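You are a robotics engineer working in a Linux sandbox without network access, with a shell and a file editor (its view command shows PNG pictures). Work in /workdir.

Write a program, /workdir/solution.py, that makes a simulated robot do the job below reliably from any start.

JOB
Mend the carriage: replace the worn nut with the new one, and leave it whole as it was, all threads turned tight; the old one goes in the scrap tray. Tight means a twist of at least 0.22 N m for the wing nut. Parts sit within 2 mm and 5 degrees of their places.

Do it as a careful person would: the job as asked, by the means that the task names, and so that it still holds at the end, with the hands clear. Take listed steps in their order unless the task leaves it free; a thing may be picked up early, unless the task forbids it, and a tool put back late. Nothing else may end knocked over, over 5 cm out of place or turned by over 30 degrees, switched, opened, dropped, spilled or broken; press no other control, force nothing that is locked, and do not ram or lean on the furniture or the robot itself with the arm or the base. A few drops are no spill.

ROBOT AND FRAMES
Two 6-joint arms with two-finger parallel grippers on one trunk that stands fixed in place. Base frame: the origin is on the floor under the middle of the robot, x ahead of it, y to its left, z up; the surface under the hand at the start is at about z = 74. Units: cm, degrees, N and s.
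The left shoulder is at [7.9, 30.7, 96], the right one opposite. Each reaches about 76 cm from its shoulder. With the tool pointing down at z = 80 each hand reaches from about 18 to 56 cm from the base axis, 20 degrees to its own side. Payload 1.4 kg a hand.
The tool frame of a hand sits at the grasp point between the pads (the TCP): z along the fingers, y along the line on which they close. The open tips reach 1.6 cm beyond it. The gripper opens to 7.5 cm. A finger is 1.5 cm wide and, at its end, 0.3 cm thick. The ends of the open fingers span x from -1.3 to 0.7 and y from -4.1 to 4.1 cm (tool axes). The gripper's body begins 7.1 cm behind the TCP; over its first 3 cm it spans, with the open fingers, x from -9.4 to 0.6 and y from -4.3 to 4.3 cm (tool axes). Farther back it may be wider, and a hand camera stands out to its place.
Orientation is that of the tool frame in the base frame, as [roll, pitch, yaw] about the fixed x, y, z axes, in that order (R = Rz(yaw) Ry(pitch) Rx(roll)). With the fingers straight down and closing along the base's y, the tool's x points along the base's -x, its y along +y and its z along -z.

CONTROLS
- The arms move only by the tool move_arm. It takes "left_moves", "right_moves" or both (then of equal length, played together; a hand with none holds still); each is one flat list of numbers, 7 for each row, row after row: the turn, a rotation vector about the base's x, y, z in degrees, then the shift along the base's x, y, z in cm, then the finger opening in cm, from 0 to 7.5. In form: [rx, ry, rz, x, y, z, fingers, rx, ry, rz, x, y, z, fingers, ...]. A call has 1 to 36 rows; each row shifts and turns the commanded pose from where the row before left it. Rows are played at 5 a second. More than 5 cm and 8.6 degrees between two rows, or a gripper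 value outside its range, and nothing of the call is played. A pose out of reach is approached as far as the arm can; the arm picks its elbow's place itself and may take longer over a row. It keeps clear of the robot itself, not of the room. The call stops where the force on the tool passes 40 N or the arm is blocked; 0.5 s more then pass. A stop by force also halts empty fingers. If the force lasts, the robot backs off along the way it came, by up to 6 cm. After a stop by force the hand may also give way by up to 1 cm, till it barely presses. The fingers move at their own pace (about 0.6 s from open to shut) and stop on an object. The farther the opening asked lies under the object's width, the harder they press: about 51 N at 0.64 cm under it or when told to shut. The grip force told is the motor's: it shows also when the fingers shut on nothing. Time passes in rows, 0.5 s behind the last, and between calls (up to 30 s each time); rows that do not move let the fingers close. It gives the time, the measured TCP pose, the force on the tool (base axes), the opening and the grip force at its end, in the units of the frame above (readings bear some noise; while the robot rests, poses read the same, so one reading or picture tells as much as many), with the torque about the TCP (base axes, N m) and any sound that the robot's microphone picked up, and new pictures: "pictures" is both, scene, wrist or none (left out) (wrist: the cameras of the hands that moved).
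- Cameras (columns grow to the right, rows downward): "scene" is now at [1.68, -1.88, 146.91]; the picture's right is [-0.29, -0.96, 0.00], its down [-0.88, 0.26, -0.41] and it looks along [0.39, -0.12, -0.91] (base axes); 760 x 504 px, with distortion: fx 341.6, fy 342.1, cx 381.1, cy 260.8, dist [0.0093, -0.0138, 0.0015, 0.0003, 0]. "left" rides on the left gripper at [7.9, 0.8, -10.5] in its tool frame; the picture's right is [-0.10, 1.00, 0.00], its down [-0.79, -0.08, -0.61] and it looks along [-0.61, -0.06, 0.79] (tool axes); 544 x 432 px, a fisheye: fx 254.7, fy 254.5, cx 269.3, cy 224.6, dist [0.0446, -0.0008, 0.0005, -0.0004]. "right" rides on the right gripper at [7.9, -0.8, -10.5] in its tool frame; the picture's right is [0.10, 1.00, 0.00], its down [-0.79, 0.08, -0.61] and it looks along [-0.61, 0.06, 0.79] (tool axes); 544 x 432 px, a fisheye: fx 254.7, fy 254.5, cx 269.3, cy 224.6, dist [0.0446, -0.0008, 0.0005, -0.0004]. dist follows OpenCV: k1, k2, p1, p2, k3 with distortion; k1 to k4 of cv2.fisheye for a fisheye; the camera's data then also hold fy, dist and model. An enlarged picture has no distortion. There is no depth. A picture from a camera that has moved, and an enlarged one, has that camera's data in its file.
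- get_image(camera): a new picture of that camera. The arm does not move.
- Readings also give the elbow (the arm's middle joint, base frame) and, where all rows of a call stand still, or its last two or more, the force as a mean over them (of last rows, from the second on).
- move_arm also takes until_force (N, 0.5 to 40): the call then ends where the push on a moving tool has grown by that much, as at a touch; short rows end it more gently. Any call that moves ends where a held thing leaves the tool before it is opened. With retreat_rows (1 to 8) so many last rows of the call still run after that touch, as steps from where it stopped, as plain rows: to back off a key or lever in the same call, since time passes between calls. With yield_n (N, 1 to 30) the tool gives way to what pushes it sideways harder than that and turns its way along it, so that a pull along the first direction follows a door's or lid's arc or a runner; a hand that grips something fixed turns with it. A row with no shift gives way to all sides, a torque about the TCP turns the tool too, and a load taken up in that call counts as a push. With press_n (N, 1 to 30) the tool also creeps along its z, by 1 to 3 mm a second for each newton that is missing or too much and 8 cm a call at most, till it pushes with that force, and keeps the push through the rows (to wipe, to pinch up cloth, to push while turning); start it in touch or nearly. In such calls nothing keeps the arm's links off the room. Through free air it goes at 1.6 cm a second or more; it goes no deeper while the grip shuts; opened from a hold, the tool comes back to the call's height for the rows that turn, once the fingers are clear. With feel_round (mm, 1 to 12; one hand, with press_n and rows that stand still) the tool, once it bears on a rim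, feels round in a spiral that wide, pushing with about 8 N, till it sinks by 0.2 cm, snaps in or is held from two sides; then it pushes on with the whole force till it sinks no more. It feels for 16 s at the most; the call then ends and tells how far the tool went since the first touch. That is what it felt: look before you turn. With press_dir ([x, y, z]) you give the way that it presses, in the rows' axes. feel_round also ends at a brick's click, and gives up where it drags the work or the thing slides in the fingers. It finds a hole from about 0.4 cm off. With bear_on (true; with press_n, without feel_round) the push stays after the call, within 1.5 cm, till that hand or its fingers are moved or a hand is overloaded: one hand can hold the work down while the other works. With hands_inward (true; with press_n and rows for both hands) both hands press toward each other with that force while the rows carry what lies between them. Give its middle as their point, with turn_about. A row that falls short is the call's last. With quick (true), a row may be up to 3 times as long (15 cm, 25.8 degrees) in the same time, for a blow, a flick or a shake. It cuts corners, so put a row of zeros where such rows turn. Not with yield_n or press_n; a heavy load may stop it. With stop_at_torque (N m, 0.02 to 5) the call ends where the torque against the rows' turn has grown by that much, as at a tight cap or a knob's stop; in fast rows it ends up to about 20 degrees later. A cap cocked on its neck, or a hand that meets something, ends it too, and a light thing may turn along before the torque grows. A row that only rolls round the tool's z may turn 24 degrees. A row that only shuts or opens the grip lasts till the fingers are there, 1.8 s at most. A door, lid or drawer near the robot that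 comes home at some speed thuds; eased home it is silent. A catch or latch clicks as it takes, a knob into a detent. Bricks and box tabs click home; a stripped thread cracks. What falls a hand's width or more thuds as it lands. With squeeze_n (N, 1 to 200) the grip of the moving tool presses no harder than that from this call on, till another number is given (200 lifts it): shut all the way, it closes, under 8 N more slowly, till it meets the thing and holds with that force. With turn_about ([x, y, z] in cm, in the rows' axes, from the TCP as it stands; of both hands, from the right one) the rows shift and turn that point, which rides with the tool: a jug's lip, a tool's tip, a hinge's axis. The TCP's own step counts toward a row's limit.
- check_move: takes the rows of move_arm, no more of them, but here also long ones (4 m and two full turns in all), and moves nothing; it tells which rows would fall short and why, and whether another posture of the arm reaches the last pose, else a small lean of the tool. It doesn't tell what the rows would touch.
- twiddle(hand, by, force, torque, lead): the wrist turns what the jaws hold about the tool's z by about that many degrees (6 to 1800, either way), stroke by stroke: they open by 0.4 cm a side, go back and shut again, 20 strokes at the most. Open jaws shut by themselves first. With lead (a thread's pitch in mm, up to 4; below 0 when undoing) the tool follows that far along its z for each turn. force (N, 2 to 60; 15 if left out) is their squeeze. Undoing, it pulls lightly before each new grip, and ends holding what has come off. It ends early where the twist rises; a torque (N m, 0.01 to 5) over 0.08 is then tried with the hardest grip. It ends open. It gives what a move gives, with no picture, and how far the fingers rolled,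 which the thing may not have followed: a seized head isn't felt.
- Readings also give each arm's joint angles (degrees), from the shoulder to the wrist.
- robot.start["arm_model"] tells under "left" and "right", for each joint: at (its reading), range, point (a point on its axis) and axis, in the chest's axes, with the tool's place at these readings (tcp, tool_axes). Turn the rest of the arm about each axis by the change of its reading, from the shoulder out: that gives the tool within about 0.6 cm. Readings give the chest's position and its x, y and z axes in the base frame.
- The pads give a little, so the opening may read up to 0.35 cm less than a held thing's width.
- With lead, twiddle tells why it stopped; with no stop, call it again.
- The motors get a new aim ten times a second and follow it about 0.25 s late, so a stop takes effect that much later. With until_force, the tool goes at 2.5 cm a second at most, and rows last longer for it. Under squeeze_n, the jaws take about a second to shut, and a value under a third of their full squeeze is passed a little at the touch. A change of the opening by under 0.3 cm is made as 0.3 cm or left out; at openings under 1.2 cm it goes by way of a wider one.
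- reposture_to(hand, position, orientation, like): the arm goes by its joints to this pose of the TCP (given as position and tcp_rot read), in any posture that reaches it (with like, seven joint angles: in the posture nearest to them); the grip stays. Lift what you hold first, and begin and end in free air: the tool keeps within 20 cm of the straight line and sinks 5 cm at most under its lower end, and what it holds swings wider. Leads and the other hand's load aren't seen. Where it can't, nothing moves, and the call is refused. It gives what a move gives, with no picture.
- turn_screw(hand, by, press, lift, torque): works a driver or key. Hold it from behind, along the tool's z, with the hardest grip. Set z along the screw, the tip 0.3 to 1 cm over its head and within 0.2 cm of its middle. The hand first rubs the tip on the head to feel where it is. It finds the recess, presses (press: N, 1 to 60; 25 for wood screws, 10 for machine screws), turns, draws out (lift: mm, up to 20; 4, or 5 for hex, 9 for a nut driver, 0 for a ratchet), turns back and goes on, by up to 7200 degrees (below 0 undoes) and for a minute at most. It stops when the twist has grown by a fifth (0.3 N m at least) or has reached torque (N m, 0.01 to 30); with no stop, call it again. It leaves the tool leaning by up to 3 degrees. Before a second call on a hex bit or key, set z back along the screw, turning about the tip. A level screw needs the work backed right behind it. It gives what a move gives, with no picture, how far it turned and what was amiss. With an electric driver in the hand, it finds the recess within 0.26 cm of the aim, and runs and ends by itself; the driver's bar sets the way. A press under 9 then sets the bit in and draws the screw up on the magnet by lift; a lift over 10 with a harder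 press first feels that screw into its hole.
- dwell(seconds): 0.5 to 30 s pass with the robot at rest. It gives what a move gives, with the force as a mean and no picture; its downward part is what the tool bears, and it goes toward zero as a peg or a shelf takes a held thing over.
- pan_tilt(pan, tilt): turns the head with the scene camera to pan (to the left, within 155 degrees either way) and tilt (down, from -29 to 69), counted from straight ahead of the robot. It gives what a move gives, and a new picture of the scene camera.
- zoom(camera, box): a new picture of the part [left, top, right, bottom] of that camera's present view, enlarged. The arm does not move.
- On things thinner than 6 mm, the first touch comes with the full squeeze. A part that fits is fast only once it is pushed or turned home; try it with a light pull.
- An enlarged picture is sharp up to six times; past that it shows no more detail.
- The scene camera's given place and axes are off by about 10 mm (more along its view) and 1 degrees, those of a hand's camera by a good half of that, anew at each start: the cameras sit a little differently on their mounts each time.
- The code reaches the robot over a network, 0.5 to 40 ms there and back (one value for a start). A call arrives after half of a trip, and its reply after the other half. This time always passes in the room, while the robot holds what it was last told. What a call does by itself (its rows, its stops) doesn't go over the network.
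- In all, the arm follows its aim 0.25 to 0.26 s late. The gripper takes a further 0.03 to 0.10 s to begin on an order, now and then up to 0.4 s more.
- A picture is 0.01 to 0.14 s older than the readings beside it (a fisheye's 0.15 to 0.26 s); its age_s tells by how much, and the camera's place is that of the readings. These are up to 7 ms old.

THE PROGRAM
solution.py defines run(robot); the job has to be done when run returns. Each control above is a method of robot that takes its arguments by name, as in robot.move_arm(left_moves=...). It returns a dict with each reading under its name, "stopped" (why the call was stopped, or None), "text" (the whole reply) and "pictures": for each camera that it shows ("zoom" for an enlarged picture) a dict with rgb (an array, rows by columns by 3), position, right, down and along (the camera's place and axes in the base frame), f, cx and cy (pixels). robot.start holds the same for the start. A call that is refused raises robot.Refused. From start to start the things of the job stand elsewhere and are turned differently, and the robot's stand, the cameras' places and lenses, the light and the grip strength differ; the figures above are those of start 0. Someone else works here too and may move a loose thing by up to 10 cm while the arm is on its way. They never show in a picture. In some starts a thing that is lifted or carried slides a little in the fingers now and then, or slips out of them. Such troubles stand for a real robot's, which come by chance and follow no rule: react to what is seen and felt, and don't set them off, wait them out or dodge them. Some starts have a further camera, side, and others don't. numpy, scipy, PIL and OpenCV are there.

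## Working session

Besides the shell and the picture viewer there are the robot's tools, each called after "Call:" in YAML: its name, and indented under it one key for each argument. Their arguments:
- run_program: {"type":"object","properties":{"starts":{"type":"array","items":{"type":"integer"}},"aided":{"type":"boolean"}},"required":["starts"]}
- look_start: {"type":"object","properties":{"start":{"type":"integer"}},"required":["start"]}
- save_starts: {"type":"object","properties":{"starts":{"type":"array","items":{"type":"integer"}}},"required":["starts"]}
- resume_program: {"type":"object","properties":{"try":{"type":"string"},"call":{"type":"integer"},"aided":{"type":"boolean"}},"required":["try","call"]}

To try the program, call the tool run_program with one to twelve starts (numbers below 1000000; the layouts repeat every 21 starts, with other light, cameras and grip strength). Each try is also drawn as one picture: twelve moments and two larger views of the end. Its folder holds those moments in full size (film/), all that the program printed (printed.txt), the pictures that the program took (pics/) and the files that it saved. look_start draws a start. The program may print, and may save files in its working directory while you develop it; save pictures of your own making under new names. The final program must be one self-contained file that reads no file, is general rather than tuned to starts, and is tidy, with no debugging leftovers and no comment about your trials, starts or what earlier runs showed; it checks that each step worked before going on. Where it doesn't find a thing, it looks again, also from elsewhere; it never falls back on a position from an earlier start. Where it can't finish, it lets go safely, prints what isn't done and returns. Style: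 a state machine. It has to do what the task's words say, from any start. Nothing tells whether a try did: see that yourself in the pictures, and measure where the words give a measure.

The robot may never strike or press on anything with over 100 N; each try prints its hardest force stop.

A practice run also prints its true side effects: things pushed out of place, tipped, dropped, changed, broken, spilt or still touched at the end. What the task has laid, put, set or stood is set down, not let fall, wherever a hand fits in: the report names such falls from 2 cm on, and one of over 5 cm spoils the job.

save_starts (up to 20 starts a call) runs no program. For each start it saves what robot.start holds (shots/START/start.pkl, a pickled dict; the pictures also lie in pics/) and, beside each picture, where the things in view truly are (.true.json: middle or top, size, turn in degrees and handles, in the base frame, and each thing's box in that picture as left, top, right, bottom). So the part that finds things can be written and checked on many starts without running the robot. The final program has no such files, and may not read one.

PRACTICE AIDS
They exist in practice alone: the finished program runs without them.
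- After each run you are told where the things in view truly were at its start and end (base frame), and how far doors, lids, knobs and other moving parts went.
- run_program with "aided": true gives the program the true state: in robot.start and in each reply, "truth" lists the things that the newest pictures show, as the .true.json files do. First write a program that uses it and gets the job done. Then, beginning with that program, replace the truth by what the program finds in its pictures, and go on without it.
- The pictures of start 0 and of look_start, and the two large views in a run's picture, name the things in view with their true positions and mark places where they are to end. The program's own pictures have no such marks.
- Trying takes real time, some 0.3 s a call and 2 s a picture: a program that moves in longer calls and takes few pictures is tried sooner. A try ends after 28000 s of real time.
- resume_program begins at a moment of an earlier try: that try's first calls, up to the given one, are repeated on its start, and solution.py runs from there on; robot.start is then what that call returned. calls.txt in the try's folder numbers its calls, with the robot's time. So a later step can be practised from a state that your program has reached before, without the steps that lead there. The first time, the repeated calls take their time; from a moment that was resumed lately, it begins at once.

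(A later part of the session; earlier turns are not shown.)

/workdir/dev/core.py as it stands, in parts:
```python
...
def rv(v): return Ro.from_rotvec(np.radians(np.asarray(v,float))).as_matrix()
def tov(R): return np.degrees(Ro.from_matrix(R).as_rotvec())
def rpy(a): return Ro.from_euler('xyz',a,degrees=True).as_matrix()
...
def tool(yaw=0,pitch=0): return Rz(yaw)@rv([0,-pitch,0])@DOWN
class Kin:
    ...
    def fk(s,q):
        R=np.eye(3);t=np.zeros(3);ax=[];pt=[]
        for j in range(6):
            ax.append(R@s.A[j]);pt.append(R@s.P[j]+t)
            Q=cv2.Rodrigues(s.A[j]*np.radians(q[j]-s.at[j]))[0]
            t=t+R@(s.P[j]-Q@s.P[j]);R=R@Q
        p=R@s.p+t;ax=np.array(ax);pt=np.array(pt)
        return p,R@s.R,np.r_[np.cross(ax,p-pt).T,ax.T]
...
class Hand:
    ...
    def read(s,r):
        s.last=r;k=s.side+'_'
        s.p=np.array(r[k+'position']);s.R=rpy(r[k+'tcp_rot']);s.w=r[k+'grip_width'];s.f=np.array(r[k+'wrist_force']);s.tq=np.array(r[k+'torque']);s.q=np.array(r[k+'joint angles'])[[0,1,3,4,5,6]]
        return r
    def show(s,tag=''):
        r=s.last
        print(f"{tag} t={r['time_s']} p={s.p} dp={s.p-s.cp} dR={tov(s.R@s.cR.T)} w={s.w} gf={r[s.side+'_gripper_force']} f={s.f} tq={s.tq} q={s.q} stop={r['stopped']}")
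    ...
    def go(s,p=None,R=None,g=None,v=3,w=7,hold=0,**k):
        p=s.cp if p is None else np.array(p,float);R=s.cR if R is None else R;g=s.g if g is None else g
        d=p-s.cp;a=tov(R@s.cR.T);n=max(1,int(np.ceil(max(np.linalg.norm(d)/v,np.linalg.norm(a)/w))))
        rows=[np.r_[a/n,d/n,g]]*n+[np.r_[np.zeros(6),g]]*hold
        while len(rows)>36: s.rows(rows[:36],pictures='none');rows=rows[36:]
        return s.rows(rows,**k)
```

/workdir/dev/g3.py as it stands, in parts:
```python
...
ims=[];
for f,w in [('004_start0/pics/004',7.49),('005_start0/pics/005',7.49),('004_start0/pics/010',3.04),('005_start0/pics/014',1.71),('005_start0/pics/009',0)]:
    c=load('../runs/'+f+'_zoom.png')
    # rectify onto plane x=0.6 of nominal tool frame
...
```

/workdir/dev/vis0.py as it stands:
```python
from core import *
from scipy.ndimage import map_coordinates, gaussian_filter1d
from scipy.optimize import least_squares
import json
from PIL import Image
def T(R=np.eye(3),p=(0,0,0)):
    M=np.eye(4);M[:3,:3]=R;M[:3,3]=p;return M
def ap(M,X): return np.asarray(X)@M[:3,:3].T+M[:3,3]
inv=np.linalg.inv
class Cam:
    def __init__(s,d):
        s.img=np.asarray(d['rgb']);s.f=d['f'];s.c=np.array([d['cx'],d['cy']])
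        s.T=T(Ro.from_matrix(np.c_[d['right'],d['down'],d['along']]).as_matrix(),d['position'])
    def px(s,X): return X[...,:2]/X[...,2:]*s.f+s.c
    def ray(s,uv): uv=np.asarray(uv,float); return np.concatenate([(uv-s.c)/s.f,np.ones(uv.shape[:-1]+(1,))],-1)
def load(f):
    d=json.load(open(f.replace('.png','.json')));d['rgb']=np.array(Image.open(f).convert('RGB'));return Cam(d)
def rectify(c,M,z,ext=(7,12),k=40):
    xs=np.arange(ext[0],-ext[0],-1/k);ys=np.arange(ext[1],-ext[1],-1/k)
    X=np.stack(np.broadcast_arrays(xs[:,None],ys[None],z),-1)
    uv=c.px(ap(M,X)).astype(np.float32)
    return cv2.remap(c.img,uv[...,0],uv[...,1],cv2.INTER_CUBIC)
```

View /workdir/pics/m.png

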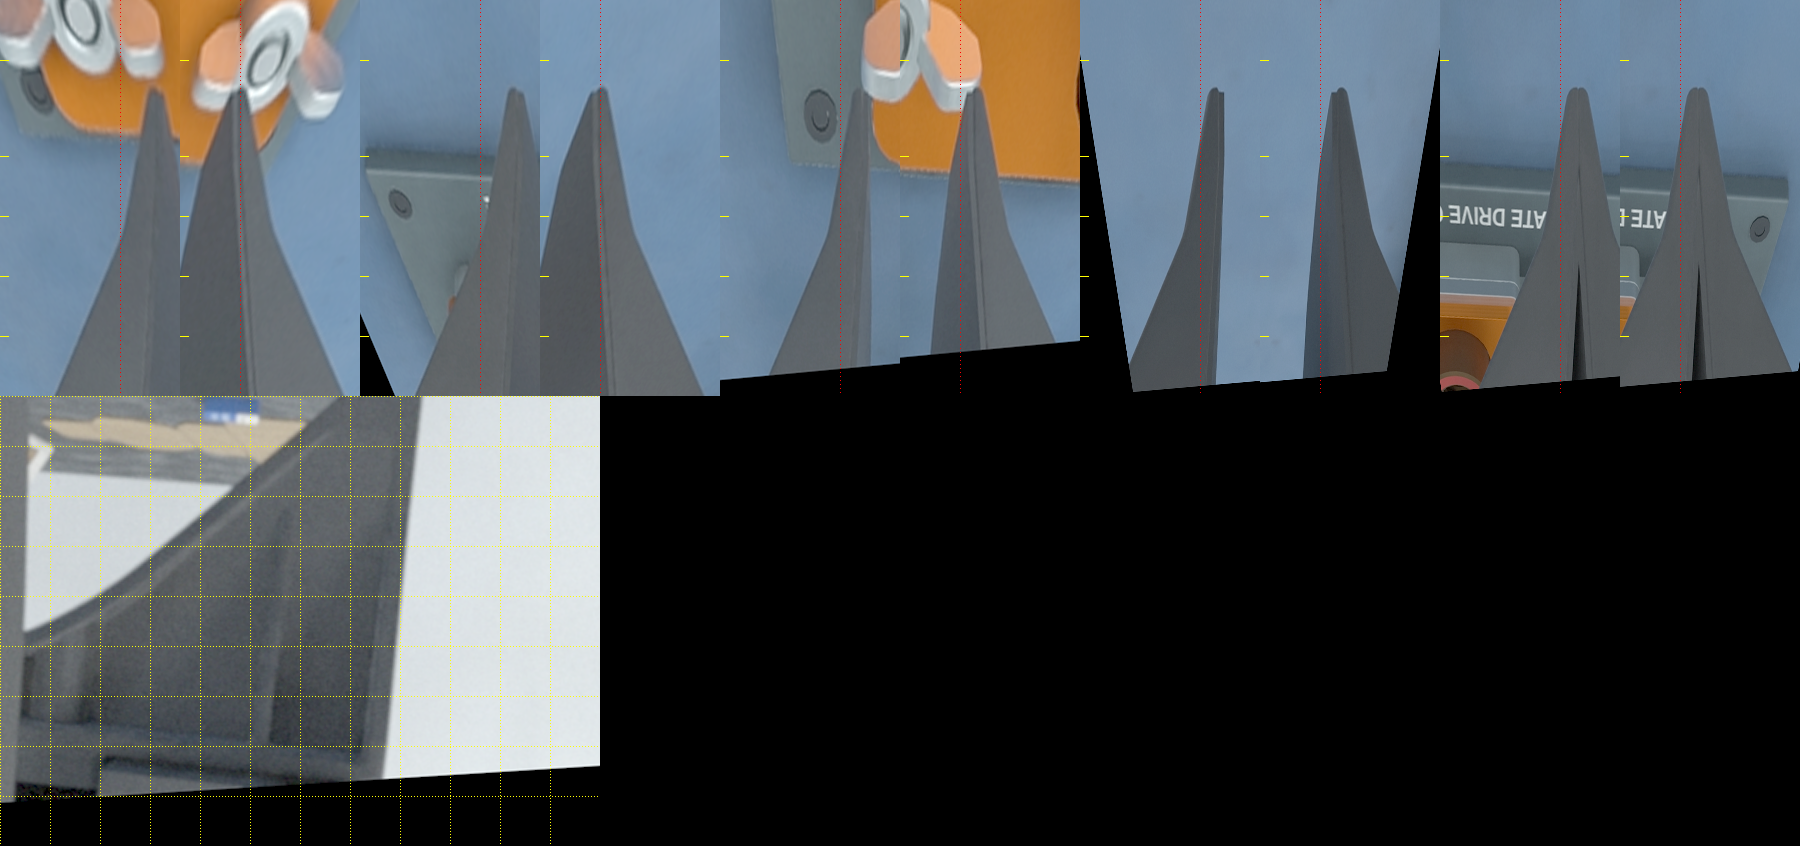

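```bash
cd /workdir/dev && cat > fit0.py <<'EOF'
import numpy as np, cv2, pickle
from scipy.spatial.transform import Rotation as Ro
from scipy.ndimage import gaussian_filter1d
inv=np.linalg.inv
def T(R=np.eye(3),p=(0,0,0)):
    M=np.eye(4);M[:3,:3]=R;M[:3,3]=p;return M
def ap(M,X): return np.asarray(X,float)@M[:3,:3].T+M[:3,3]
class Cam:
    def __init__(s,d):
        s.img=np.asarray(d['rgb']);s.fl=s.img.astype(np.float32);s.f=d['f'];s.c=np.array([d['cx'],d['cy']])
        s.T=T(Ro.from_matrix(np.c_[d['right'],d['down'],d['along']]).as_matrix(),d['position'])
    def px(s,X): return X[...,:2]/np.maximum(X[...,2:],.5)*s.f+s.c
    def ray(s,uv): uv=np.asarray(uv,float); return np.concatenate([(uv-s.c)/s.f,np.ones(uv.shape[:-1]+(1,))],-1)
WARM=np.array([1,0,-1.]);RED=np.array([.5,-1,.5]);NOTBLUE=np.array([0,2.,-2.]);LIGHT=np.ones(3)/3;DARK=-LIGHT
def rrect(a,b,r,step=.25,c=(0,0)):
    """points and outward normals of a rounded rectangle, counter-clockwise"""
    P=[];N=[]
    for k,(sx,sy) in enumerate([(1,1),(-1,1),(-1,-1),(1,-1)]):
        o=np.array([sx*(a-r),sy*(b-r)]);n0=np.array([np.cos(k*np.pi/2),np.sin(k*np.pi/2)]);t=np.array([-n0[1],n0[0]])
        L=2*((b-r) if k%2==0 else (a-r));m=int(round(L/step))
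        for u in (np.arange(m)+.5)/max(m,1): P.append(o+r*n0-t*L*(1-u));N.append(n0)
        m=int(round(r*np.pi/2/step))
        for u in (np.arange(m)+.5)/max(m,1):
            n=np.array([np.cos((k+u)*np.pi/2),np.sin((k+u)*np.pi/2)]);P.append(o+r*n);N.append(n)
    return np.array(P)+c,np.array(N)
def circ(r,c=(0,0),n=24):
    a=(np.arange(n)+.5)*2*np.pi/n;N=np.c_[np.cos(a),np.sin(a)];return r*N+c,N
def edge(o,z,ch,keep=None):
    P,N=o;E=np.c_[P,np.broadcast_to(z,len(P)),-N[:,1],N[:,0],np.zeros(len(P)),np.tile(ch,(len(P),1))]
    return E if keep is None else E[keep]
def facing(o,eye): return ((eye[:2]-o[0])*o[1]).sum(1)>0
def silhouette(o,z0,z1,eye,ch): return edge(o,np.where(facing(o,eye),z0,z1),ch)
def prism(o,z0,z1,grow=0.,M=None):
    P,N=o;d=(P*N).sum(1);_,i=np.unique(np.round(N,2),axis=0,return_index=True)
    A=np.r_[np.c_[N[i],np.zeros(len(i)),-d[i]-grow],[[0,0,1,-z1-grow],[0,0,-1,z0]]]
    return A if M is None else A@inv(M)
def hidden(X,eye,solids):
    h=np.zeros(len(X),bool)
    for A in solids:
        a=X@A[:,:3].T+A[:,3];b=(eye-X)@A[:,:3].T
        t=-a/np.where(np.abs(b)<1e-9,1e-9,b)
        lo=np.maximum(np.where(b<0,t,0).max(1),0);hi=np.minimum(np.where(b>=0,t,1).min(1),1)
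        h|=hi>np.maximum(lo,.004)
    return h
def measure(c,M,E,reach):
    X=ap(M,E[:,:3]);uv=c.px(X);t=c.px(ap(M,E[:,:3]+.01*E[:,3:6]))-uv
    t/=np.linalg.norm(t,axis=1)[:,None]+1e-12;n=np.c_[-t[:,1],t[:,0]]
    o=np.arange(-reach-3,reach+3.01,.5)
    G=(uv[:,None,None]+o[None,:,None,None]*n[:,None,None]+np.array([-1.5,0,1.5])[None,None,:,None]*t[:,None,None]).astype(np.float32).reshape(len(E),-1,2)
    S=cv2.remap(c.fl,G[...,0],G[...,1],cv2.INTER_LINEAR,borderMode=cv2.BORDER_REPLICATE).reshape(len(E),len(o),3,3).mean(2)
    D=gaussian_filter1d(S,2,axis=1,order=1,mode='nearest')*2
    g=-(D*E[:,None,6:9]).sum(2);anyc=~E[:,6:9].any(1);g[anyc]=np.linalg.norm(D[anyc],axis=2)/1.7
    peak=(g[:,6:-6]>=g[:,5:-7])&(g[:,6:-6]>=g[:,7:-5])
    k=np.argmax(np.where(peak,g[:,6:-6],0)*np.exp(-.5*(o[6:-6]/reach)**2),1)+6;i=np.arange(len(E))
    a,b,d=g[i,k-1],g[i,k],g[i,k+1];off=o[k]+.5*np.clip(.5*(a-d)/np.minimum(a-2*b+d,-1e-6),-1,1)
    h,w=c.img.shape[:2];inside=(uv[:,0]>3)&(uv[:,1]>3)&(uv[:,0]<w-4)&(uv[:,1]<h-4)&(X[:,2]>2)
    return uv+off[:,None]*n,n,inside&(b>2)&peak[i,k-6],inside
def jac(c,M,P,n):
    X=ap(M,P);z=X[:,2:];g=c.f*np.c_[n/z,-(n*X[:,:2]).sum(1)/z[:,0]**2]@M[:3,:3]
    return np.c_[np.radians(np.cross(P,g)),g]
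def delta(x): return T(Ro.from_rotvec(np.radians(x[:3])).as_matrix(),x[3:6])
def undelta(M): return np.r_[np.degrees(Ro.from_matrix(M[:3,:3]).as_rotvec()),M[:3,3]]
def fit(c,M0,model,sig,reaches=(30,20,12,7,4,3),M=None):
    M=M0.copy() if M is None else M.copy();sig=np.array(sig,float)
    for reach in reaches:
        E=model(M)
        if len(E)<6: return M,0,0,None
        q,n,ok,inside=measure(c,M,E,reach)
        for it in range(4):
            r=((q-c.px(ap(M,E[:,:3])))*n).sum(1);J=jac(c,M,E[:,:3],n)
            s=max(1.0,reach*(.6,.4,.3,.25)[it]);w=ok/(1+(r/s)**2)**2/(2*s)**2
            x=np.linalg.solve(J.T@(J*w[:,None])+np.diag(1/sig**2),J.T@(w*r)-undelta(inv(M0)@M)/sig**2)
            M=M@delta(x)
    r=((q-c.px(ap(M,E[:,:3])))*n).sum(1);good=ok&(np.abs(r)<1.5)
    return M,good.sum(),good.sum()/max(inside.sum(),1),(E,q,n,good,r)
def hull(P):
    from scipy.spatial import ConvexHull
    return np.unique(np.round(ConvexHull(P).equations,5),axis=0)
def finger_solids(w,grow=.15):
    out=[]
    for s in (-1,1):
        for part in ([(1.6,-.4,.3),(-.85,-2.8,.65)],[(-.85,-2.8,.65),(-3.5,-7,1.8),(-7,-9.4,3.5)]):
            A=hull([[x,s*(w/2+y),z] for z,xb,t in part for x in (.65,xb) for y in (0,t)]);A[:,3]-=grow;out.append(A)
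    out.append(hull([[x,y,z] for x in (-9.4,.8) for y in (-6,6) for z in (-4.5,-12)]))
    return out
G=dict(bx=5,by=10.5,bz=1.2,sx=3.95,sy=9.5,sr=.5,sz=1.25,pr=1.,ro=1.6,ri=1.05,px=2.5,py=8)
def carriage(g,plate=True,worn=True,extra=(),wings=(1,1)):
    base=rrect(g['bx'],g['by'],0,.4);pl=rrect(g['px'],g['py'],g['pr'],.3)
    screws=[circ(g['sr'],(a*g['sx'],b*g['sy']),12) for a in (-1,1) for b in (-1,1)]
    body=[prism(rrect(3.2,3.2,.6),1.2,4,.1),prism(rrect(1.9,8,1),1.2,4,.1)]
    nut=[prism(circ(1.7),4,7.2,.1)];wing=[prism(circ(2,(0,b*6.4)),4.8,7,0) for b,on in zip((-1,1),wings) if on]
    ps=[prism(pl,4,4.8,.1)]
    def model(M):
        eye=inv(M)[:3,3];ex=[A@M for A in extra]
        parts=[(np.vstack([silhouette(base,0,g['bz'],eye,NOTBLUE)[~facing(base,eye)]]+[edge(s,g['sz'],DARK) for s in screws]),body+nut+wing+(ps if plate else []))]
        if plate: parts.append((edge(pl,4.8,WARM),nut+wing))
        if worn: parts.append((np.vstack([edge(circ(g['ro']),7.2,RED),edge(circ(g['ri']),7.2,-RED)]),[]))
        return np.vstack([E[~hidden(E[:,:3],eye,S+ex)] for E,S in parts])
    return model
def draw(c,M,info,k=1):
    im=cv2.resize(c.img,None,fx=k,fy=k,interpolation=cv2.INTER_CUBIC)
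    if info is None: return im
    E,q,n,good,r=info
    for u,g in zip(c.px(ap(M,E[:,:3])),good): cv2.circle(im,tuple(((u+.5)*k-.5).round().astype(int)),1,(0,255,0) if g else (255,0,255),-1)
    return im
EOF
cat > g4.py <<'EOF'
from core import *
from vis0 import load, Image
from fit0 import *
from scipy.optimize import least_squares
log=pickle.load(open('../runs/004_start0/log.pkl','rb'))
V=[];ims=[]
for tag,r,pic in log:
    c=Cam(pic);H=T(rpy(r['right_tcp_rot']),r['right_position']);MT=inv(H)@c.T
    ex=[A@MT@T(p=(.3,.3,0)) for A in finger_solids(r['right_grip_width'],.4)]
    C=T(p=(48.5,-8,74));M0=inv(c.T)@C@delta([0,-3,-3.5,1.5,1.2,-.7])
    M,n,fr,info=fit(c,M0,carriage(G,extra=ex),[5,5,5,2,2,2],(40,30,20,12,7,4,3))
    V.append((c,M,ex,H,tag));print(tag,n,round(fr,2),undelta(inv(C)@c.T@M))
keys=['bx','by','bz','sx','sy','sr','pr','ro','ri']
g=dict(G)
for rep in range(3):
    obs=[]
    for c,M,ex,H,tag in V:
        M,n,fr,info=fit(c,M,carriage(g,extra=ex),[5,5,5,2,2,2],(7,4,3))
        E,q,nn,good,r=info;good=np.abs(r)<2.5
        obs.append((c,M,E[good],q[good],nn[good]))
    def dP(E):
        P=E[:,:3];N=np.c_[E[:,4],-E[:,3],0*E[:,0]];D=np.zeros((len(E),3,len(keys)))
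        b=(E[:,6:9]==NOTBLUE).all(1);s=(E[:,6:9]==DARK).all(1);p=(E[:,6:9]==WARM).all(1)
        D[b,0,0]=N[b,0];D[b,1,1]=N[b,1];D[b|s,2,2]=1;D[s,0,3]=np.sign(P[s,0]);D[s,1,4]=np.sign(P[s,1]);D[s,:,5]=N[s]
        D[p,:,6]=N[p]*(1-np.abs(N[p]).sum(1))[:,None]
        o=(E[:,6:9]==RED).all(1);D[o,:,7]=N[o];o=(E[:,6:9]==-RED).all(1);D[o,:,8]=N[o];return D
    DP=[dP(o[2]) for o in obs];nk=len(keys)
    def res(x): return np.concatenate([((q-c.px(ap(M@delta(x[nk+6*i:nk+6*i+6]),E[:,:3]+DP[i]@x[:nk])))*n).sum(1) for i,(c,M,E,q,n) in enumerate(obs)])
    s=least_squares(res,np.zeros(nk+6*len(obs)),loss='cauchy',f_scale=.7)
    for k,v in zip(keys,s.x): g[k]+=v
    g['sz']=g['bz']+.05
    print({k:round(float(v),3) for k,v in g.items()},np.median(np.abs(s.fun)))
for c,M,ex,H,tag in V:
    M,n,fr,info=fit(c,M,carriage(g,extra=ex),[5,5,5,2,2,2],(7,4,3));ims.append(draw(c,M,info))
    Hc=C@inv(M)@inv(inv(H)@c.T)
    print(tag,n,round(fr,2),'true-read: rot',tov(Hc[:3,:3]@H[:3,:3].T),'pos',Hc[:3,3]-H[:3,3],'in tool',undelta(inv(H)@Hc))
Image.fromarray(np.vstack([np.hstack([ims[i] for i in r]) for r in ((1,2,6),(7,8,9))])).save('../pics/m.png')
EOF
python3 g4.py
```

```text
a 113 0.8 [-0.74 -3.16 -3.34  1.67  0.32 -0.79]
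b 152 0.74 [-0.83 -3.44 -3.44  1.66  0.58 -1.  ]
c 79 0.68 [-1.19 -1.97 -3.42  1.73  0.58 -1.11]
c 37 0.71 [ 0.69 -2.32 -2.65  1.74  0.65 -1.02]
d 69 0.61 [ 0.15 -3.76 -2.98  1.87  0.59 -0.96]
e 102 0.68 [-0.8  -2.4  -3.33  1.83  0.59 -1.22]
f 220 0.96 [ 0.42 -2.91 -3.39  0.34  1.38 -0.9 ]
g 164 0.82 [-1.78 -2.07 -3.66  1.96 -0.75 -1.27]
h 154 0.8 [ 0.95 -2.7  -3.67  1.54  1.67 -0.42]
i 173 0.93 [ 2.13 -3.66 -3.84  1.99  1.19  0.34]
j 183 0.84 [ 0.99 -2.32 -3.92  1.68  1.67 -0.55]
{'bx': 4.99, 'by': 10.47, 'bz': 1.226, 'sx': 3.908, 'sy': 9.414, 'sr': 0.5, 'sz': 1.276, 'pr': 0.895, 'ro': 1.649, 'ri': 1.153, 'px': 2.5, 'py': 8.0} 0.19366791489540147
{'bx': 4.987, 'by': 10.476, 'bz': 1.216, 'sx': 3.892, 'sy': 9.399, 'sr': 0.498, 'sz': 1.266, 'pr': 0.857, 'ro': 1.657, 'ri': 1.169, 'px': 2.5, 'py': 8.0} 0.1571711025569605
{'bx': 4.983, 'by': 10.473, 'bz': 1.212, 'sx': 3.886, 'sy': 9.393, 'sr': 0.496, 'sz': 1.262, 'pr': 0.858, 'ro': 1.66, 'ri': 1.171, 'px': 2.5, 'py': 8.0} 0.15510343210371605
a 124 0.89 true-read: rot [0.76 2.22 3.37] pos [-0.84 -1.1   1.08] in tool [-0.77  2.25 -3.35  0.84 -1.1  -1.1 ]
b 173 0.85 true-read: rot [0.94 2.23 3.5 ] pos [-0.97 -0.98  1.06] in tool [-0.94  2.23 -3.5   0.98 -0.97 -1.05]
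c 117 1.0 true-read: rot [1.47 2.2  3.46] pos [-0.93 -0.91  1.07] in tool [-1.45  2.19 -3.48  0.94 -0.92 -1.06]
c 50 1.0 true-read: rot [1.39 2.21 3.44] pos [-0.93 -0.92  1.  ] in tool [-1.37  2.2  -3.45  0.94 -0.92 -0.99]
d 113 0.99 true-read: rot [1.35 2.21 3.46] pos [-0.94 -0.88  1.06] in tool [-1.34  2.2  -3.48  0.94 -0.88 -1.06]
e 145 1.0 true-read: rot [1.39 2.16 3.46] pos [-0.94 -0.92  1.06] in tool [-1.39  2.15 -3.47  0.95 -0.92 -1.05]
f 234 0.99 true-read: rot [0.78 2.74 3.27] pos [ 0.67 -1.35  0.77] in tool [-2.82 -0.28 -3.28  1.22 -0.89 -0.77]
g 198 1.0 true-read: rot [1.5  2.01 3.55] pos [-1.18  0.37  1.16] in tool [ 0.97  2.29 -3.57  0.92 -0.84 -1.16]
h 193 1.0 true-read: rot [-0.65  2.13  3.75] pos [-0.88 -1.6   0.41] in tool [-1.35  2.23 -3.5   1.15 -1.21 -0.85]
i 184 1.0 true-read: rot [-2.2   3.39  3.89] pos [-1.29 -1.09 -0.06] in tool [-0.42  3.38 -4.45  1.09 -1.09 -0.69]
j 208 1.0 true-read: rot [-0.63  2.11  4.03] pos [-1.01 -1.37  0.41] in tool [-1.53  2.18 -3.74  1.19 -0.94 -0.87]
```

View /workdir/pics/m.png

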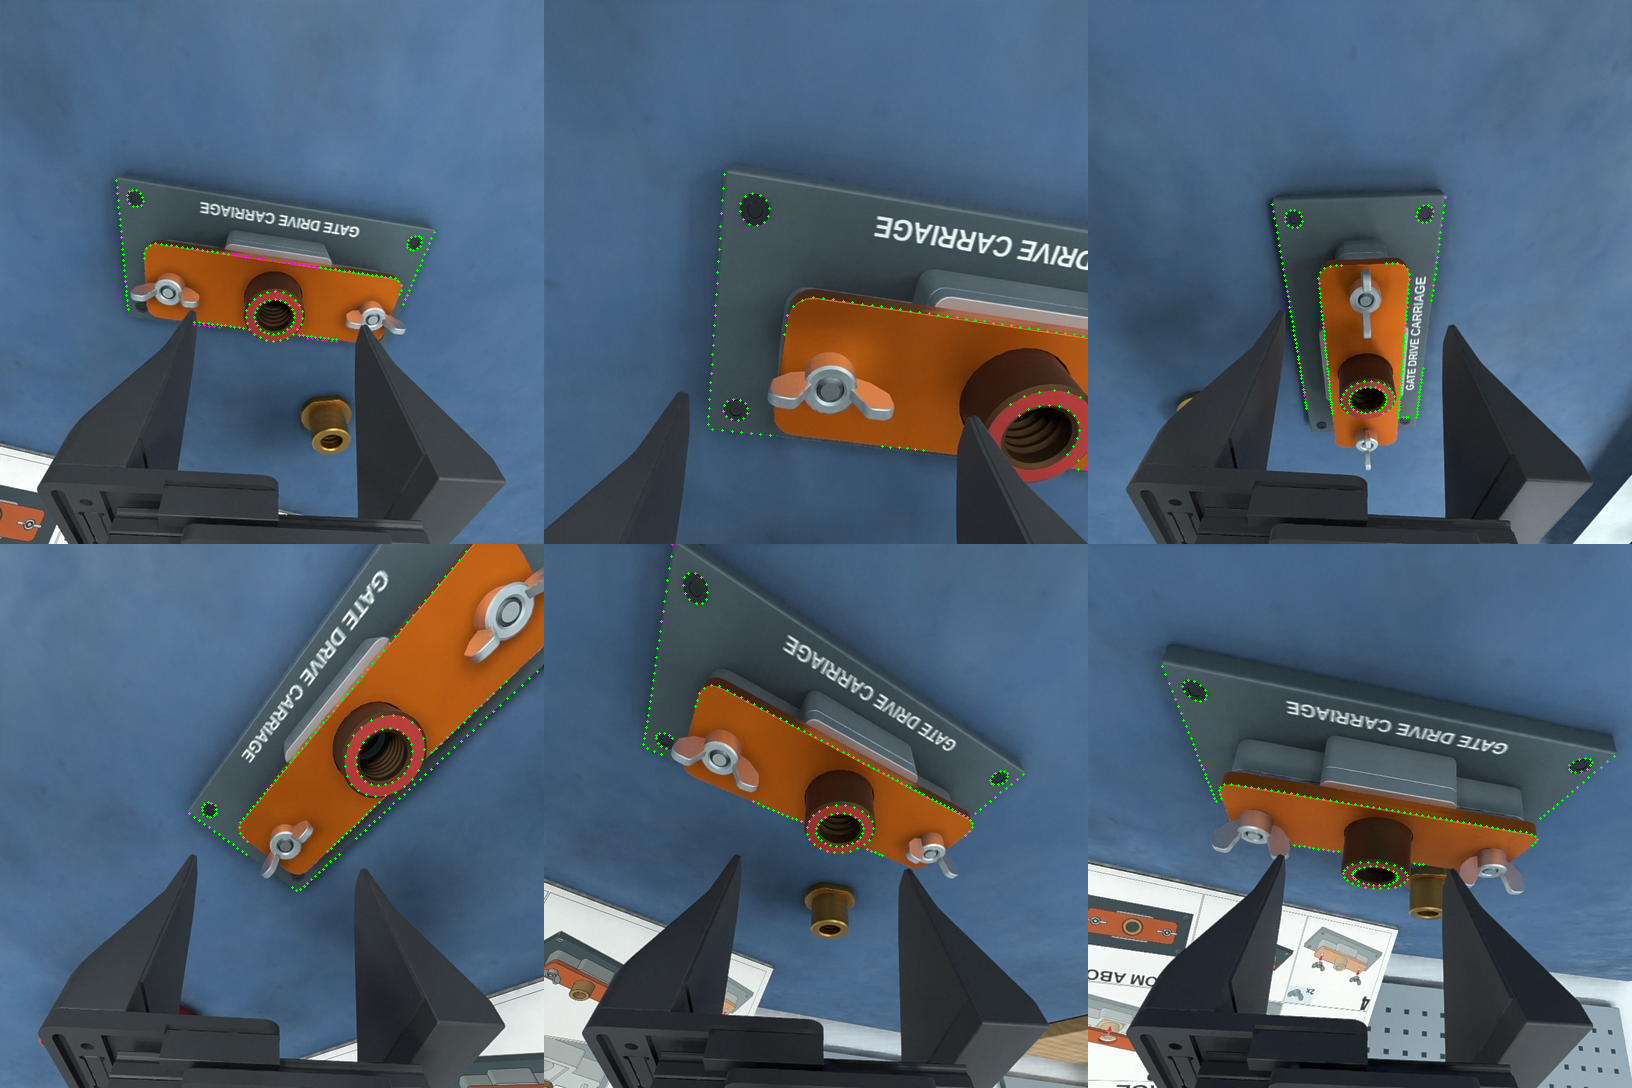

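```bash
cd /workdir/dev && sed -i "s/^G=dict.*/G=dict(bx=4.99,by=10.48,bz=1.2,sx=3.9,sy=9.4,sr=.5,sz=1.25,pr=.85,ro=1.66,ri=1.17,px=2.5,py=8)/" fit0.py && cat > g5.py <<'EOF'
from core import *
from vis0 import load, Image
from fit0 import *
from scipy.optimize import least_squares
log=pickle.load(open('../runs/004_start0/log.pkl','rb'))
K=Kin(pickle.load(open('../shots/0/start.pkl','rb'))['arm_model']['right'])
V=[]
C=T(p=(48.5,-8,74))
for tag,r,pic in log:
    c=Cam(pic);H=T(rpy(r['right_tcp_rot']),r['right_position']);MT=inv(H)@c.T
    ex=[A@MT@T(p=(.3,.3,0)) for A in finger_solids(r['right_grip_width'],.4)]
    M0=inv(c.T)@C@delta([0,-3,-3.5,1.5,1.2,-.7])
    M,n,fr,info=fit(c,M0,carriage(G,extra=ex),[5,5,5,2,2,2],(40,30,20,12,7,4,3,3,3))
    q=np.array(r['right_joint angles'])[[0,1,3,4,5,6]]
    p,R,J=K.fk(q)
    print(tag,np.round(MT[:3,3],3),tov(MT[:3,:3]),'fk-read',undelta(inv(H)@T(R,p)))
    V.append((q,c.T,C@inv(M),H,MT))
def res(x,show=False):
    out=[]
    for q,cT,ct,H,MT in V:
        p,R,J=K.fk(q);p2,R2,_=K.fk(q+x[:6]+x[12:18]*np.array(np.r_[J[2]])/30)
        Hp=T(R2,p2)@inv(T(R,p))@H@delta(x[6:12])
        e=undelta(inv(Hp)@ct@inv(MT));out.append(e*[1,1,1,5,5,5])
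        if show: print(e)
    return np.r_[np.ravel(out),x[:6]/30,x[6:9]/5,x[9:12]/5,x[12:18]*w]
for w in (100,.03):
    s=least_squares(res,np.zeros(18));print(s.x);res(s.x,True)
EOF
python3 g5.py
```

```text
a [  7.9   -0.81 -10.41] [-30.5  -27.64  81.11] fk-read [-0.01  0.02 -0.    0.02  0.02  0.  ]
b [  7.9  -0.8 -10.4] [-30.49 -27.61  81.17] fk-read [-0.04  0.04 -0.    0.01  0.01 -0.01]
c [  7.91  -0.79 -10.39] [-30.46 -27.67  81.15] fk-read [ 0.03 -0.02 -0.   -0.01  0.02 -0.02]
c [  7.91  -0.79 -10.39] [-30.46 -27.67  81.15] fk-read [ 0.03 -0.02 -0.   -0.01  0.02 -0.02]
d [  7.9   -0.8  -10.39] [-30.53 -27.63  81.15] fk-read [-0.01 -0.04  0.1  -0.03 -0.03 -0.01]
e [  7.92  -0.79 -10.38] [-30.49 -27.64  81.09] fk-read [ 0.06  0.06 -0.    0.02 -0.06  0.03]
f [  7.95  -0.8  -10.4 ] [-30.65 -27.66  81.14] fk-read [-0.03  0.03 -0.    0.06  0.    0.02]
g [  7.88  -0.75 -10.38] [-30.45 -27.74  81.1 ] fk-read [ 0.02  0.01 -0.   -0.02 -0.01 -0.01]
h [  7.94  -0.78 -10.39] [-30.55 -27.7   81.12] fk-read [ 0.08 -0.08  0.05 -0.01 -0.02  0.01]
i [  7.95  -0.85 -10.38] [-30.52 -27.64  81.18] fk-read [-0.04  0.03 -0.06  0.02 -0.01 -0.  ]
j [  7.96  -0.81 -10.42] [-30.58 -27.64  81.12] fk-read [-0.04 -0.01 -0.04  0.02  0.01  0.01]
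[-1.06  1.41 -3.74  3.8  -2.12 -4.2   0.36  0.94 -0.29  0.97 -0.37 -0.37 -0.   -0.   -0.   -0.    0.   -0.  ]
[ 0.09 -0.89  0.08 -0.02 -0.22  0.06]
[ 0.08 -0.79 -0.08 -0.24  0.16 -0.06]
[-0.12 -0.7  -0.04 -0.1   0.1  -0.04]
[-0.11 -0.65 -0.01 -0.09  0.09 -0.03]
[-0.   -0.66 -0.01 -0.1   0.14 -0.04]
[-0.06 -0.74 -0.02 -0.1   0.1  -0.04]
[-0.81 -0.13  0.13  0.01 -0.16 -0.02]
[-0.11 -1.14 -0.13  0.24 -0.1   0.  ]
[-0.1  -0.27  0.06  0.5  -0.17 -0.05]
[ 1.37  6.32  0.25 -0.38 -0.11  0.24]
[-0.22 -0.32 -0.22  0.29  0.17 -0.03]
[-1.   -0.37 -5.72  7.26 -1.98 -4.33  0.25  1.4  -0.02  1.16 -0.37  1.36 -0.   -0.65  0.87 -8.94 -4.42 -0.72]
[ 0.28 -0.09  0.04 -0.04 -0.25  0.06]
[ 0.22 -0.02 -0.13 -0.39  0.18 -0.09]
[-0.03  0.16 -0.08  0.03  0.03 -0.05]
[-0.02  0.21 -0.05  0.04  0.02 -0.04]
[ 0.09  0.19 -0.06  0.02  0.07 -0.04]
[ 0.03  0.09 -0.07  0.01  0.04 -0.04]
[-1.21  0.17  0.07  0.12 -0.1   0.02]
[ 0.18 -0.73 -0.2   0.19 -0.12  0.02]
[-0.13 -1.74 -0.01  0.42 -0.16  0.05]
[ 0.82  3.72  0.79 -0.34  0.11 -0.03]
[-0.21 -1.92 -0.3  -0.05  0.18  0.15]
```

```bash
cd /workdir/dev && sed -i "s/    print(tag,np.round(MT.*/    print(tag,n,round(fr,2))/; s/^    M,n,fr,info=fit(c,M0,carriage(G,extra=ex),\[5,5,5,2,2,2\],(40,30,20,12,7,4,3,3,3))/    M,n,fr,info=fit(c,M0 if tag!='i' else inv(c.T)@C@delta([2.13,-3.66,-3.84,1.99,1.19,.34]),carriage(G,extra=ex),[5,5,5,2,2,2],(40,30,20,12,7,4,3,3,3) if tag!='i' else (7,4,3,3))/" g5.py && python3 g5.py
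```

```text
a 124 0.89
b 174 0.85
c 117 1.0
c 51 1.0
d 113 0.99
e 145 1.0
f 233 0.99
g 198 1.0
h 193 1.0
i 185 1.0
j 208 1.0
[-0.78  1.59 -1.68  1.43 -1.72 -4.07 -0.07  0.59 -0.21  0.98 -0.46 -1.43  0.   -0.   -0.   -0.    0.   -0.  ]
[ 0.2  -0.25  0.15  0.01 -0.21  0.05]
[ 0.17 -0.17 -0.01 -0.06  0.09 -0.07]
[-0.06 -0.13  0.03 -0.06  0.1  -0.06]
[-0.05 -0.07  0.06 -0.06  0.1  -0.05]
[ 0.06 -0.08  0.06 -0.07  0.14 -0.05]
[ 0.   -0.17  0.05 -0.07  0.1  -0.06]
[-0.7  -0.06  0.2   0.08 -0.08  0.01]
[ 0.3  -0.36 -0.06  0.14  0.01 -0.02]
[ 0.02  0.23  0.11  0.07 -0.19  0.07]
[ 0.17  0.92 -0.43  0.01 -0.2   0.16]
[-0.11  0.17 -0.17  0.01  0.12  0.02]
[-0.7   2.91 -3.75  2.62 -1.56 -4.06 -0.23  0.32 -0.13  0.93 -0.48 -1.07 -0.    0.85 -1.43 -1.01  1.93 -0.74]
[ 0.24 -0.2   0.13  0.03 -0.24  0.  ]
[ 0.28  0.07 -0.03 -0.1   0.07 -0.01]
[ 0.01  0.1   0.01 -0.01  0.07 -0.02]
[ 0.03  0.15  0.04 -0.    0.06 -0.01]
[ 0.13  0.14  0.03 -0.02  0.1  -0.02]
[ 0.07  0.05  0.03 -0.02  0.06 -0.01]
[-0.58 -0.23  0.18  0.1  -0.04  0.06]
[ 0.22 -0.29 -0.09  0.09  0.03 -0.03]
[-0.   -0.11  0.1   0.04 -0.18  0.02]
[-0.3   0.49 -0.2  -0.04 -0.05 -0.03]
[-0.11 -0.15 -0.19 -0.07  0.13  0.04]
```

```bash
cd /workdir/dev && cat >> fit0.py <<'EOF'
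def mount(side):
    s=1 if side=='right' else -1
    return T(Ro.from_rotvec(np.radians([-30.5,-27.65*s,81.13 if s>0 else 0])).as_matrix(),(7.9,-.8*s,-10.4))
def finger_edges(w,g):
    out=[]
    for s in (-1,1):
        for (z0,t0),(z1,t1),n in (((1.35,g[0]),(-.6,g[1]),10),((-1.2,g[2]),(-3.5,g[3]),10)):
            u=np.linspace(0,1,n);z=z0+(z1-z0)*u;P=np.c_[.6+g[4]*(z-1.6),s*(w/2+t0+(t1-t0)*u),z];d=(P[-1]-P[0]);d/=np.linalg.norm(d)
            out.append(np.c_[P,np.tile(d*s,(n,1)),np.tile(DARK,(n,1))])
        for y in (.06,.1,.14): out.append([np.r_[.6,s*(w/2+y),1.6,0,1,0,DARK]])
    return np.vstack(out)
EOF
cat > g6.py <<'EOF'
from core import *
from vis0 import load as ld, Image
import json
from fit0 import *
from scipy.optimize import least_squares
def load(f):
    d=json.load(open(f.replace('.png','.json')));d['rgb']=np.array(Image.open(f).convert('RGB'));return Cam(d)
MT=mount('right')
L=[(load('../runs/'+f+'_zoom.png'),w) for f,w in [('004_start0/pics/016',7.46),('004_start0/pics/007',7.49),('005_start0/pics/005',7.49),('004_start0/pics/010',3.04),('005_start0/pics/014',1.71),('005_start0/pics/009',0),('004_start0/pics/012',0)]]
x=np.r_[.25,.58,.8,1.8,0, 0,0,0,0,.3,-.45]
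for reach in (15,10,6,4,3,3):
    M=inv(MT)@delta(x[5:]);obs=[]
    for c,w in L:
        q,n,ok,_=measure(c,M,finger_edges(w,x),reach);obs.append((c,w,q,n,ok))
    def res(x):
        M=inv(MT)@delta(x[5:]);return np.concatenate([(((q-c.px(ap(M,finger_edges(w,x)[:,:3])))*n).sum(1)/c.f*700)[ok] for c,w,q,n,ok in obs]+[x[5:8]/1])
    s=least_squares(res,x,loss='cauchy',f_scale=reach/5);x=s.x;print(np.round(x,3).tolist(),np.median(np.abs(s.fun)),len(s.fun))
ims=[]
for c,w in L[1:]:
    M,n,fr,info=fit(c,inv(MT),lambda M:finger_edges(w,x),[.5,.5,.5,.6,.6,.6],(6,4,3),M=inv(MT)@delta(x[5:]));print(w,n,fr,undelta(MT@M));ims.append(draw(c,M,info))
Image.fromarray(np.hstack([ims[i] for i in (0,3,4)])).save('../pics/m.png')
EOF
python3 g6.py
```

```text
[0.597, 0.521, 0.739, 1.793, 0.118, -1.221, 0.004, 2.074, -0.37, 0.526, 0.592] 2.245969378617427 51
[0.122, 0.227, 0.74, 2.108, 0.222, 1.452, -0.011, -1.419, 0.626, 0.112, -0.973] 1.4490583337657195 46
[0.037, 0.271, 0.755, 2.291, 0.269, 0.78, -0.0, -1.204, 0.767, 0.077, -1.274] 0.6396892310528647 39
[0.003, 0.344, 0.983, 2.529, 0.394, -0.031, -0.0, 0.239, 0.903, 0.073, -1.509] 0.27075749785067627 37
[0.011, 0.363, 0.975, 2.728, 0.42, -0.081, 0.0, 0.301, 0.926, 0.065, -1.55] 0.27798991434268117 38
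[0.01, 0.351, 0.915, 2.59, 0.393, -0.372, -0.0, 0.178, 0.923, 0.058, -1.54] 0.2997950321509084 38
7.49 3 0.09375 [-0.01  0.   -0.01  0.26  0.48 -0.05]
7.49 3 0.07142857142857142 [-0.05  0.01  0.05  0.1  -0.27 -0.11]
3.04 10 0.2777777777777778 [ 0.01 -0.   -0.01  0.36  0.08  0.06]
1.71 2 0.06060606060606061 [ 0.01 -0.   -0.01  0.08  0.25  0.01]
0 7 0.2 [-0.05  0.01  0.02 -0.09  0.21 -0.09]
0 11 0.3333333333333333 [-0.02  0.01  0.01  0.    0.18 -0.04]
```

View /workdir/pics/m.png

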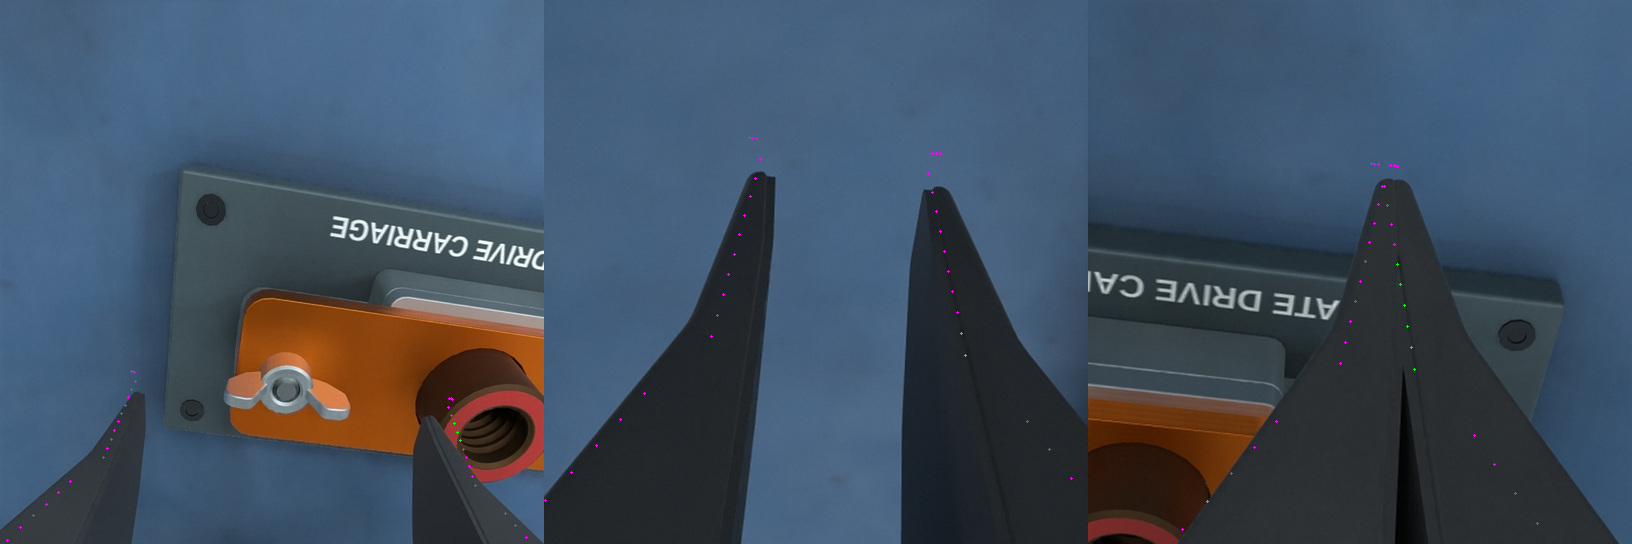

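```bash
cd /workdir/dev && sed -i 's/np.tile(d\*s,(n,1))/np.tile(-d*s,(n,1))/; s/1.6,0,1,0,DARK/1.6,0,-1,0,DARK/' fit0.py && python3 g6.py
```

```text
[0.242, 0.591, 0.728, 1.648, -0.007, 0.03, 0.0, -0.113, -0.784, 0.411, 0.7] 1.148181256343107 262
[0.231, 0.562, 0.694, 1.629, -0.016, 0.014, -0.0, -0.028, -0.772, 0.408, 0.709] 0.6261592539938428 298
[0.22, 0.551, 0.688, 1.626, -0.014, 0.103, 0.0, 0.02, -0.754, 0.406, 0.682] 0.3495968553330599 291
[0.214, 0.548, 0.68, 1.623, -0.015, 0.13, -0.0, 0.04, -0.75, 0.404, 0.676] 0.23799796980523236 260
[0.214, 0.548, 0.679, 1.622, -0.015, 0.138, -0.0, 0.042, -0.748, 0.404, 0.676] 0.24047801158531068 259
[0.214, 0.548, 0.679, 1.622, -0.015, 0.138, -0.0, 0.043, -0.749, 0.404, 0.676] 0.2338994297482813 259
7.49 34 0.8095238095238095 [ 0.09  0.    0.02 -0.73  0.4   0.63]
7.49 41 0.8913043478260869 [ 0.07  0.02  0.02 -0.73  0.4   0.63]
3.04 42 1.0 [ 0.05 -0.24 -0.02 -0.47  0.36  0.26]
1.71 16 0.41025641025641024 [ 0.1  -0.09 -0.01 -0.26  0.35 -0.08]
0 40 0.8695652173913043 [ 0.1  -0.17 -0.01 -0.56  0.38  0.39]
0 43 1.0 [ 0.06 -0.2  -0.02 -0.48  0.36  0.27]
```

View /workdir/pics/m.png

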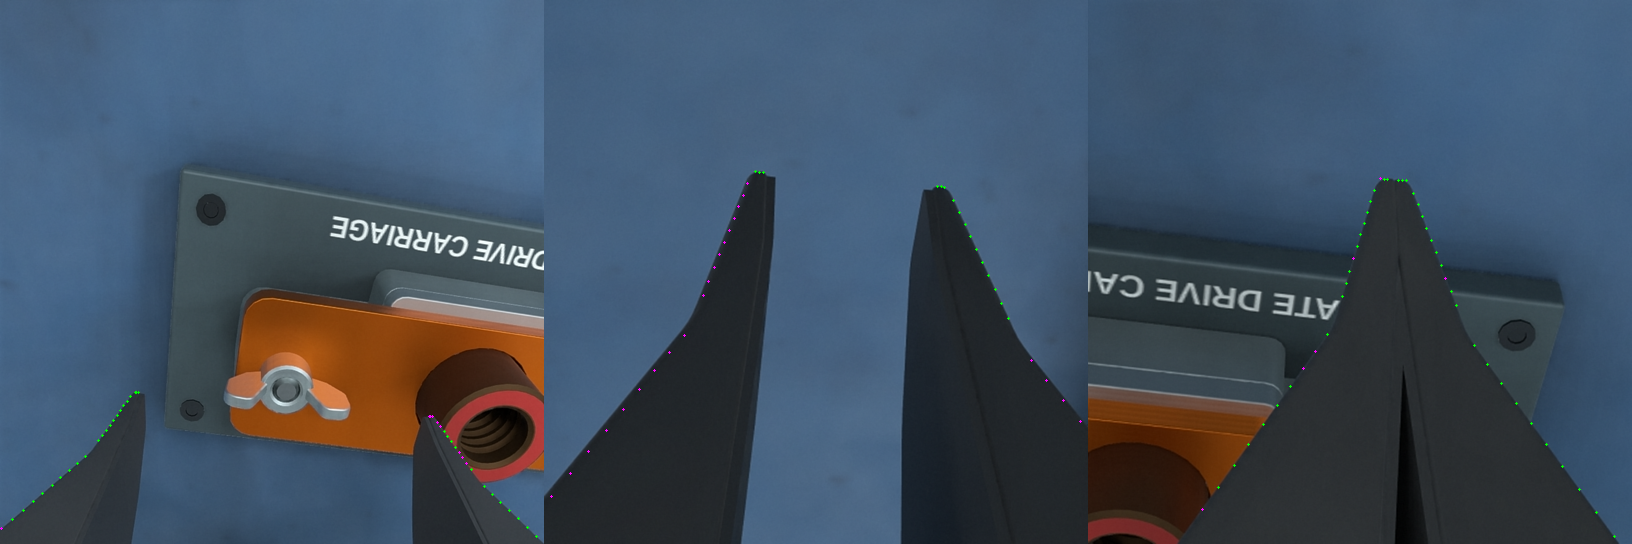

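```bash
cd /workdir/dev && sed -i "s/,('005_start0\/pics\/009',0),('004_start0\/pics\/012',0)\]/,('004_start0\/pics\/019',7.46),('004_start0\/pics\/026',7.46)]/" g6.py && python3 g6.py | tail -7
```

```text
[0.331, 0.668, 0.792, 1.735, -0.013, 0.168, -0.0, 0.057, -0.984, 0.441, 1.014] 0.20615097367082905 301
7.49 25 0.6097560975609756 [-0.18 -0.09  0.13 -0.84  0.46  0.66]
7.49 41 0.8913043478260869 [ 0.08  0.   -0.02 -0.95  0.43  0.94]
3.04 41 0.9318181818181818 [ 0.03 -0.08  0.02 -0.9   0.43  0.85]
1.71 36 0.9 [ 0.1  -0.15  0.02 -0.92  0.43  0.87]
7.46 41 0.8913043478260869 [ 0.03 -0.12  0.   -0.91  0.43  0.8 ]
7.46 40 0.8695652173913043 [ 0.05 -0.13 -0.01 -0.91  0.43  0.77]
```

```bash
cd /workdir/dev && cat > exp.py <<'EOF'
FG=[.33,.668,.792,1.735,-.013]
class VH(Hand):
    """hand with vision correction, for experiments"""
    def __init__(s,robot,side,C,dm=(0,0,0,0,0,0),E=None):
        super().__init__(robot,side);s.C=C;s.dm=delta(np.array(dm,float));s.E=np.eye(4) if E is None else E;s.kw={}
    def Hr(s): return T(s.R,s.p)
    def Ht(s):
        return T(s.E[:3,:3]@s.R,s.p+s.E[:3,3])
    def zoom(s,box=(120,40,420,340)): return Cam(s.r.zoom(camera=s.side,box=list(box))['pictures']['zoom'])
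    def see(s,box=(120,40,420,340),reaches=(20,12,7,4,3,3)):
        c=s.zoom(box);MT=inv(s.dm)@inv(s.Hr())@c.T
        ex=[A@MT for A in finger_solids(s.w,.25)]
        M,n,fr,info=fit(c,inv(s.Ht()@MT)@s.C,carriage(G,extra=ex,**s.kw),[3,3,3,1,1,1],reaches)
        H=s.C@inv(M)@inv(MT);old=s.Ht()
        if fr>.6: s.E=T(H[:3,:3]@s.R.T,H[:3,3]-s.p)
        print('  see',n,round(fr,2),'true',H[:3,3],'jump',H[:3,3]-old[:3,3],tov(H[:3,:3]@old[:3,:3].T))
        s.cam=c;s.M=M
        return c
    def to(s,p,R,g=None,n=2,tol=.06,**k):
        p=np.array(p,float)-s.E[:3,3];R=s.E[:3,:3].T@R
        s.go(p,R,g,hold=1,**k)
        for i in range(n):
            if np.linalg.norm(p-s.p)<tol: break
            s.go(s.cp+(p-s.p),hold=2)
    def truth(s,name='wing nut'):
        print('   truth',[(t['centre'],t['yaw'],t['tilt']) for t in s.last.get('truth',[]) if t['name']==name])
EOF
cat > e3.py <<'EOF'
def run(robot):
    H=VH(robot,'right',T(p=(48.5,-8,74)),(0,0,0,-.95,.43,.94),T(rv([1.4,2.2,3.45]),(0,-.45,.1)))
    H.to([48.5,-14.4,84],tool(0),g=5.2);H.show('above');H.see()
    H.to([48.5,-14.4,83],tool(0));H.see()
    H.to([48.5,-14.4,81.2],tool(0));H.see();H.show('down')
    r=H.read(robot.twiddle(hand='right',by=-360,force=20,lead=-1.25));print(r['text'].split('chest')[0].split('right_position')[1],r['text'].split('head pan')[1]);H.truth()
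    H.see()
    r=H.read(robot.twiddle(hand='right',by=-360,force=20,lead=-1.25));print(r['text'].split('head pan')[1]);H.truth();H.show()
    H.see()
EOF
cat core.py fit0.py exp.py e3.py > ../solution.py
```

```text
(no output)
```

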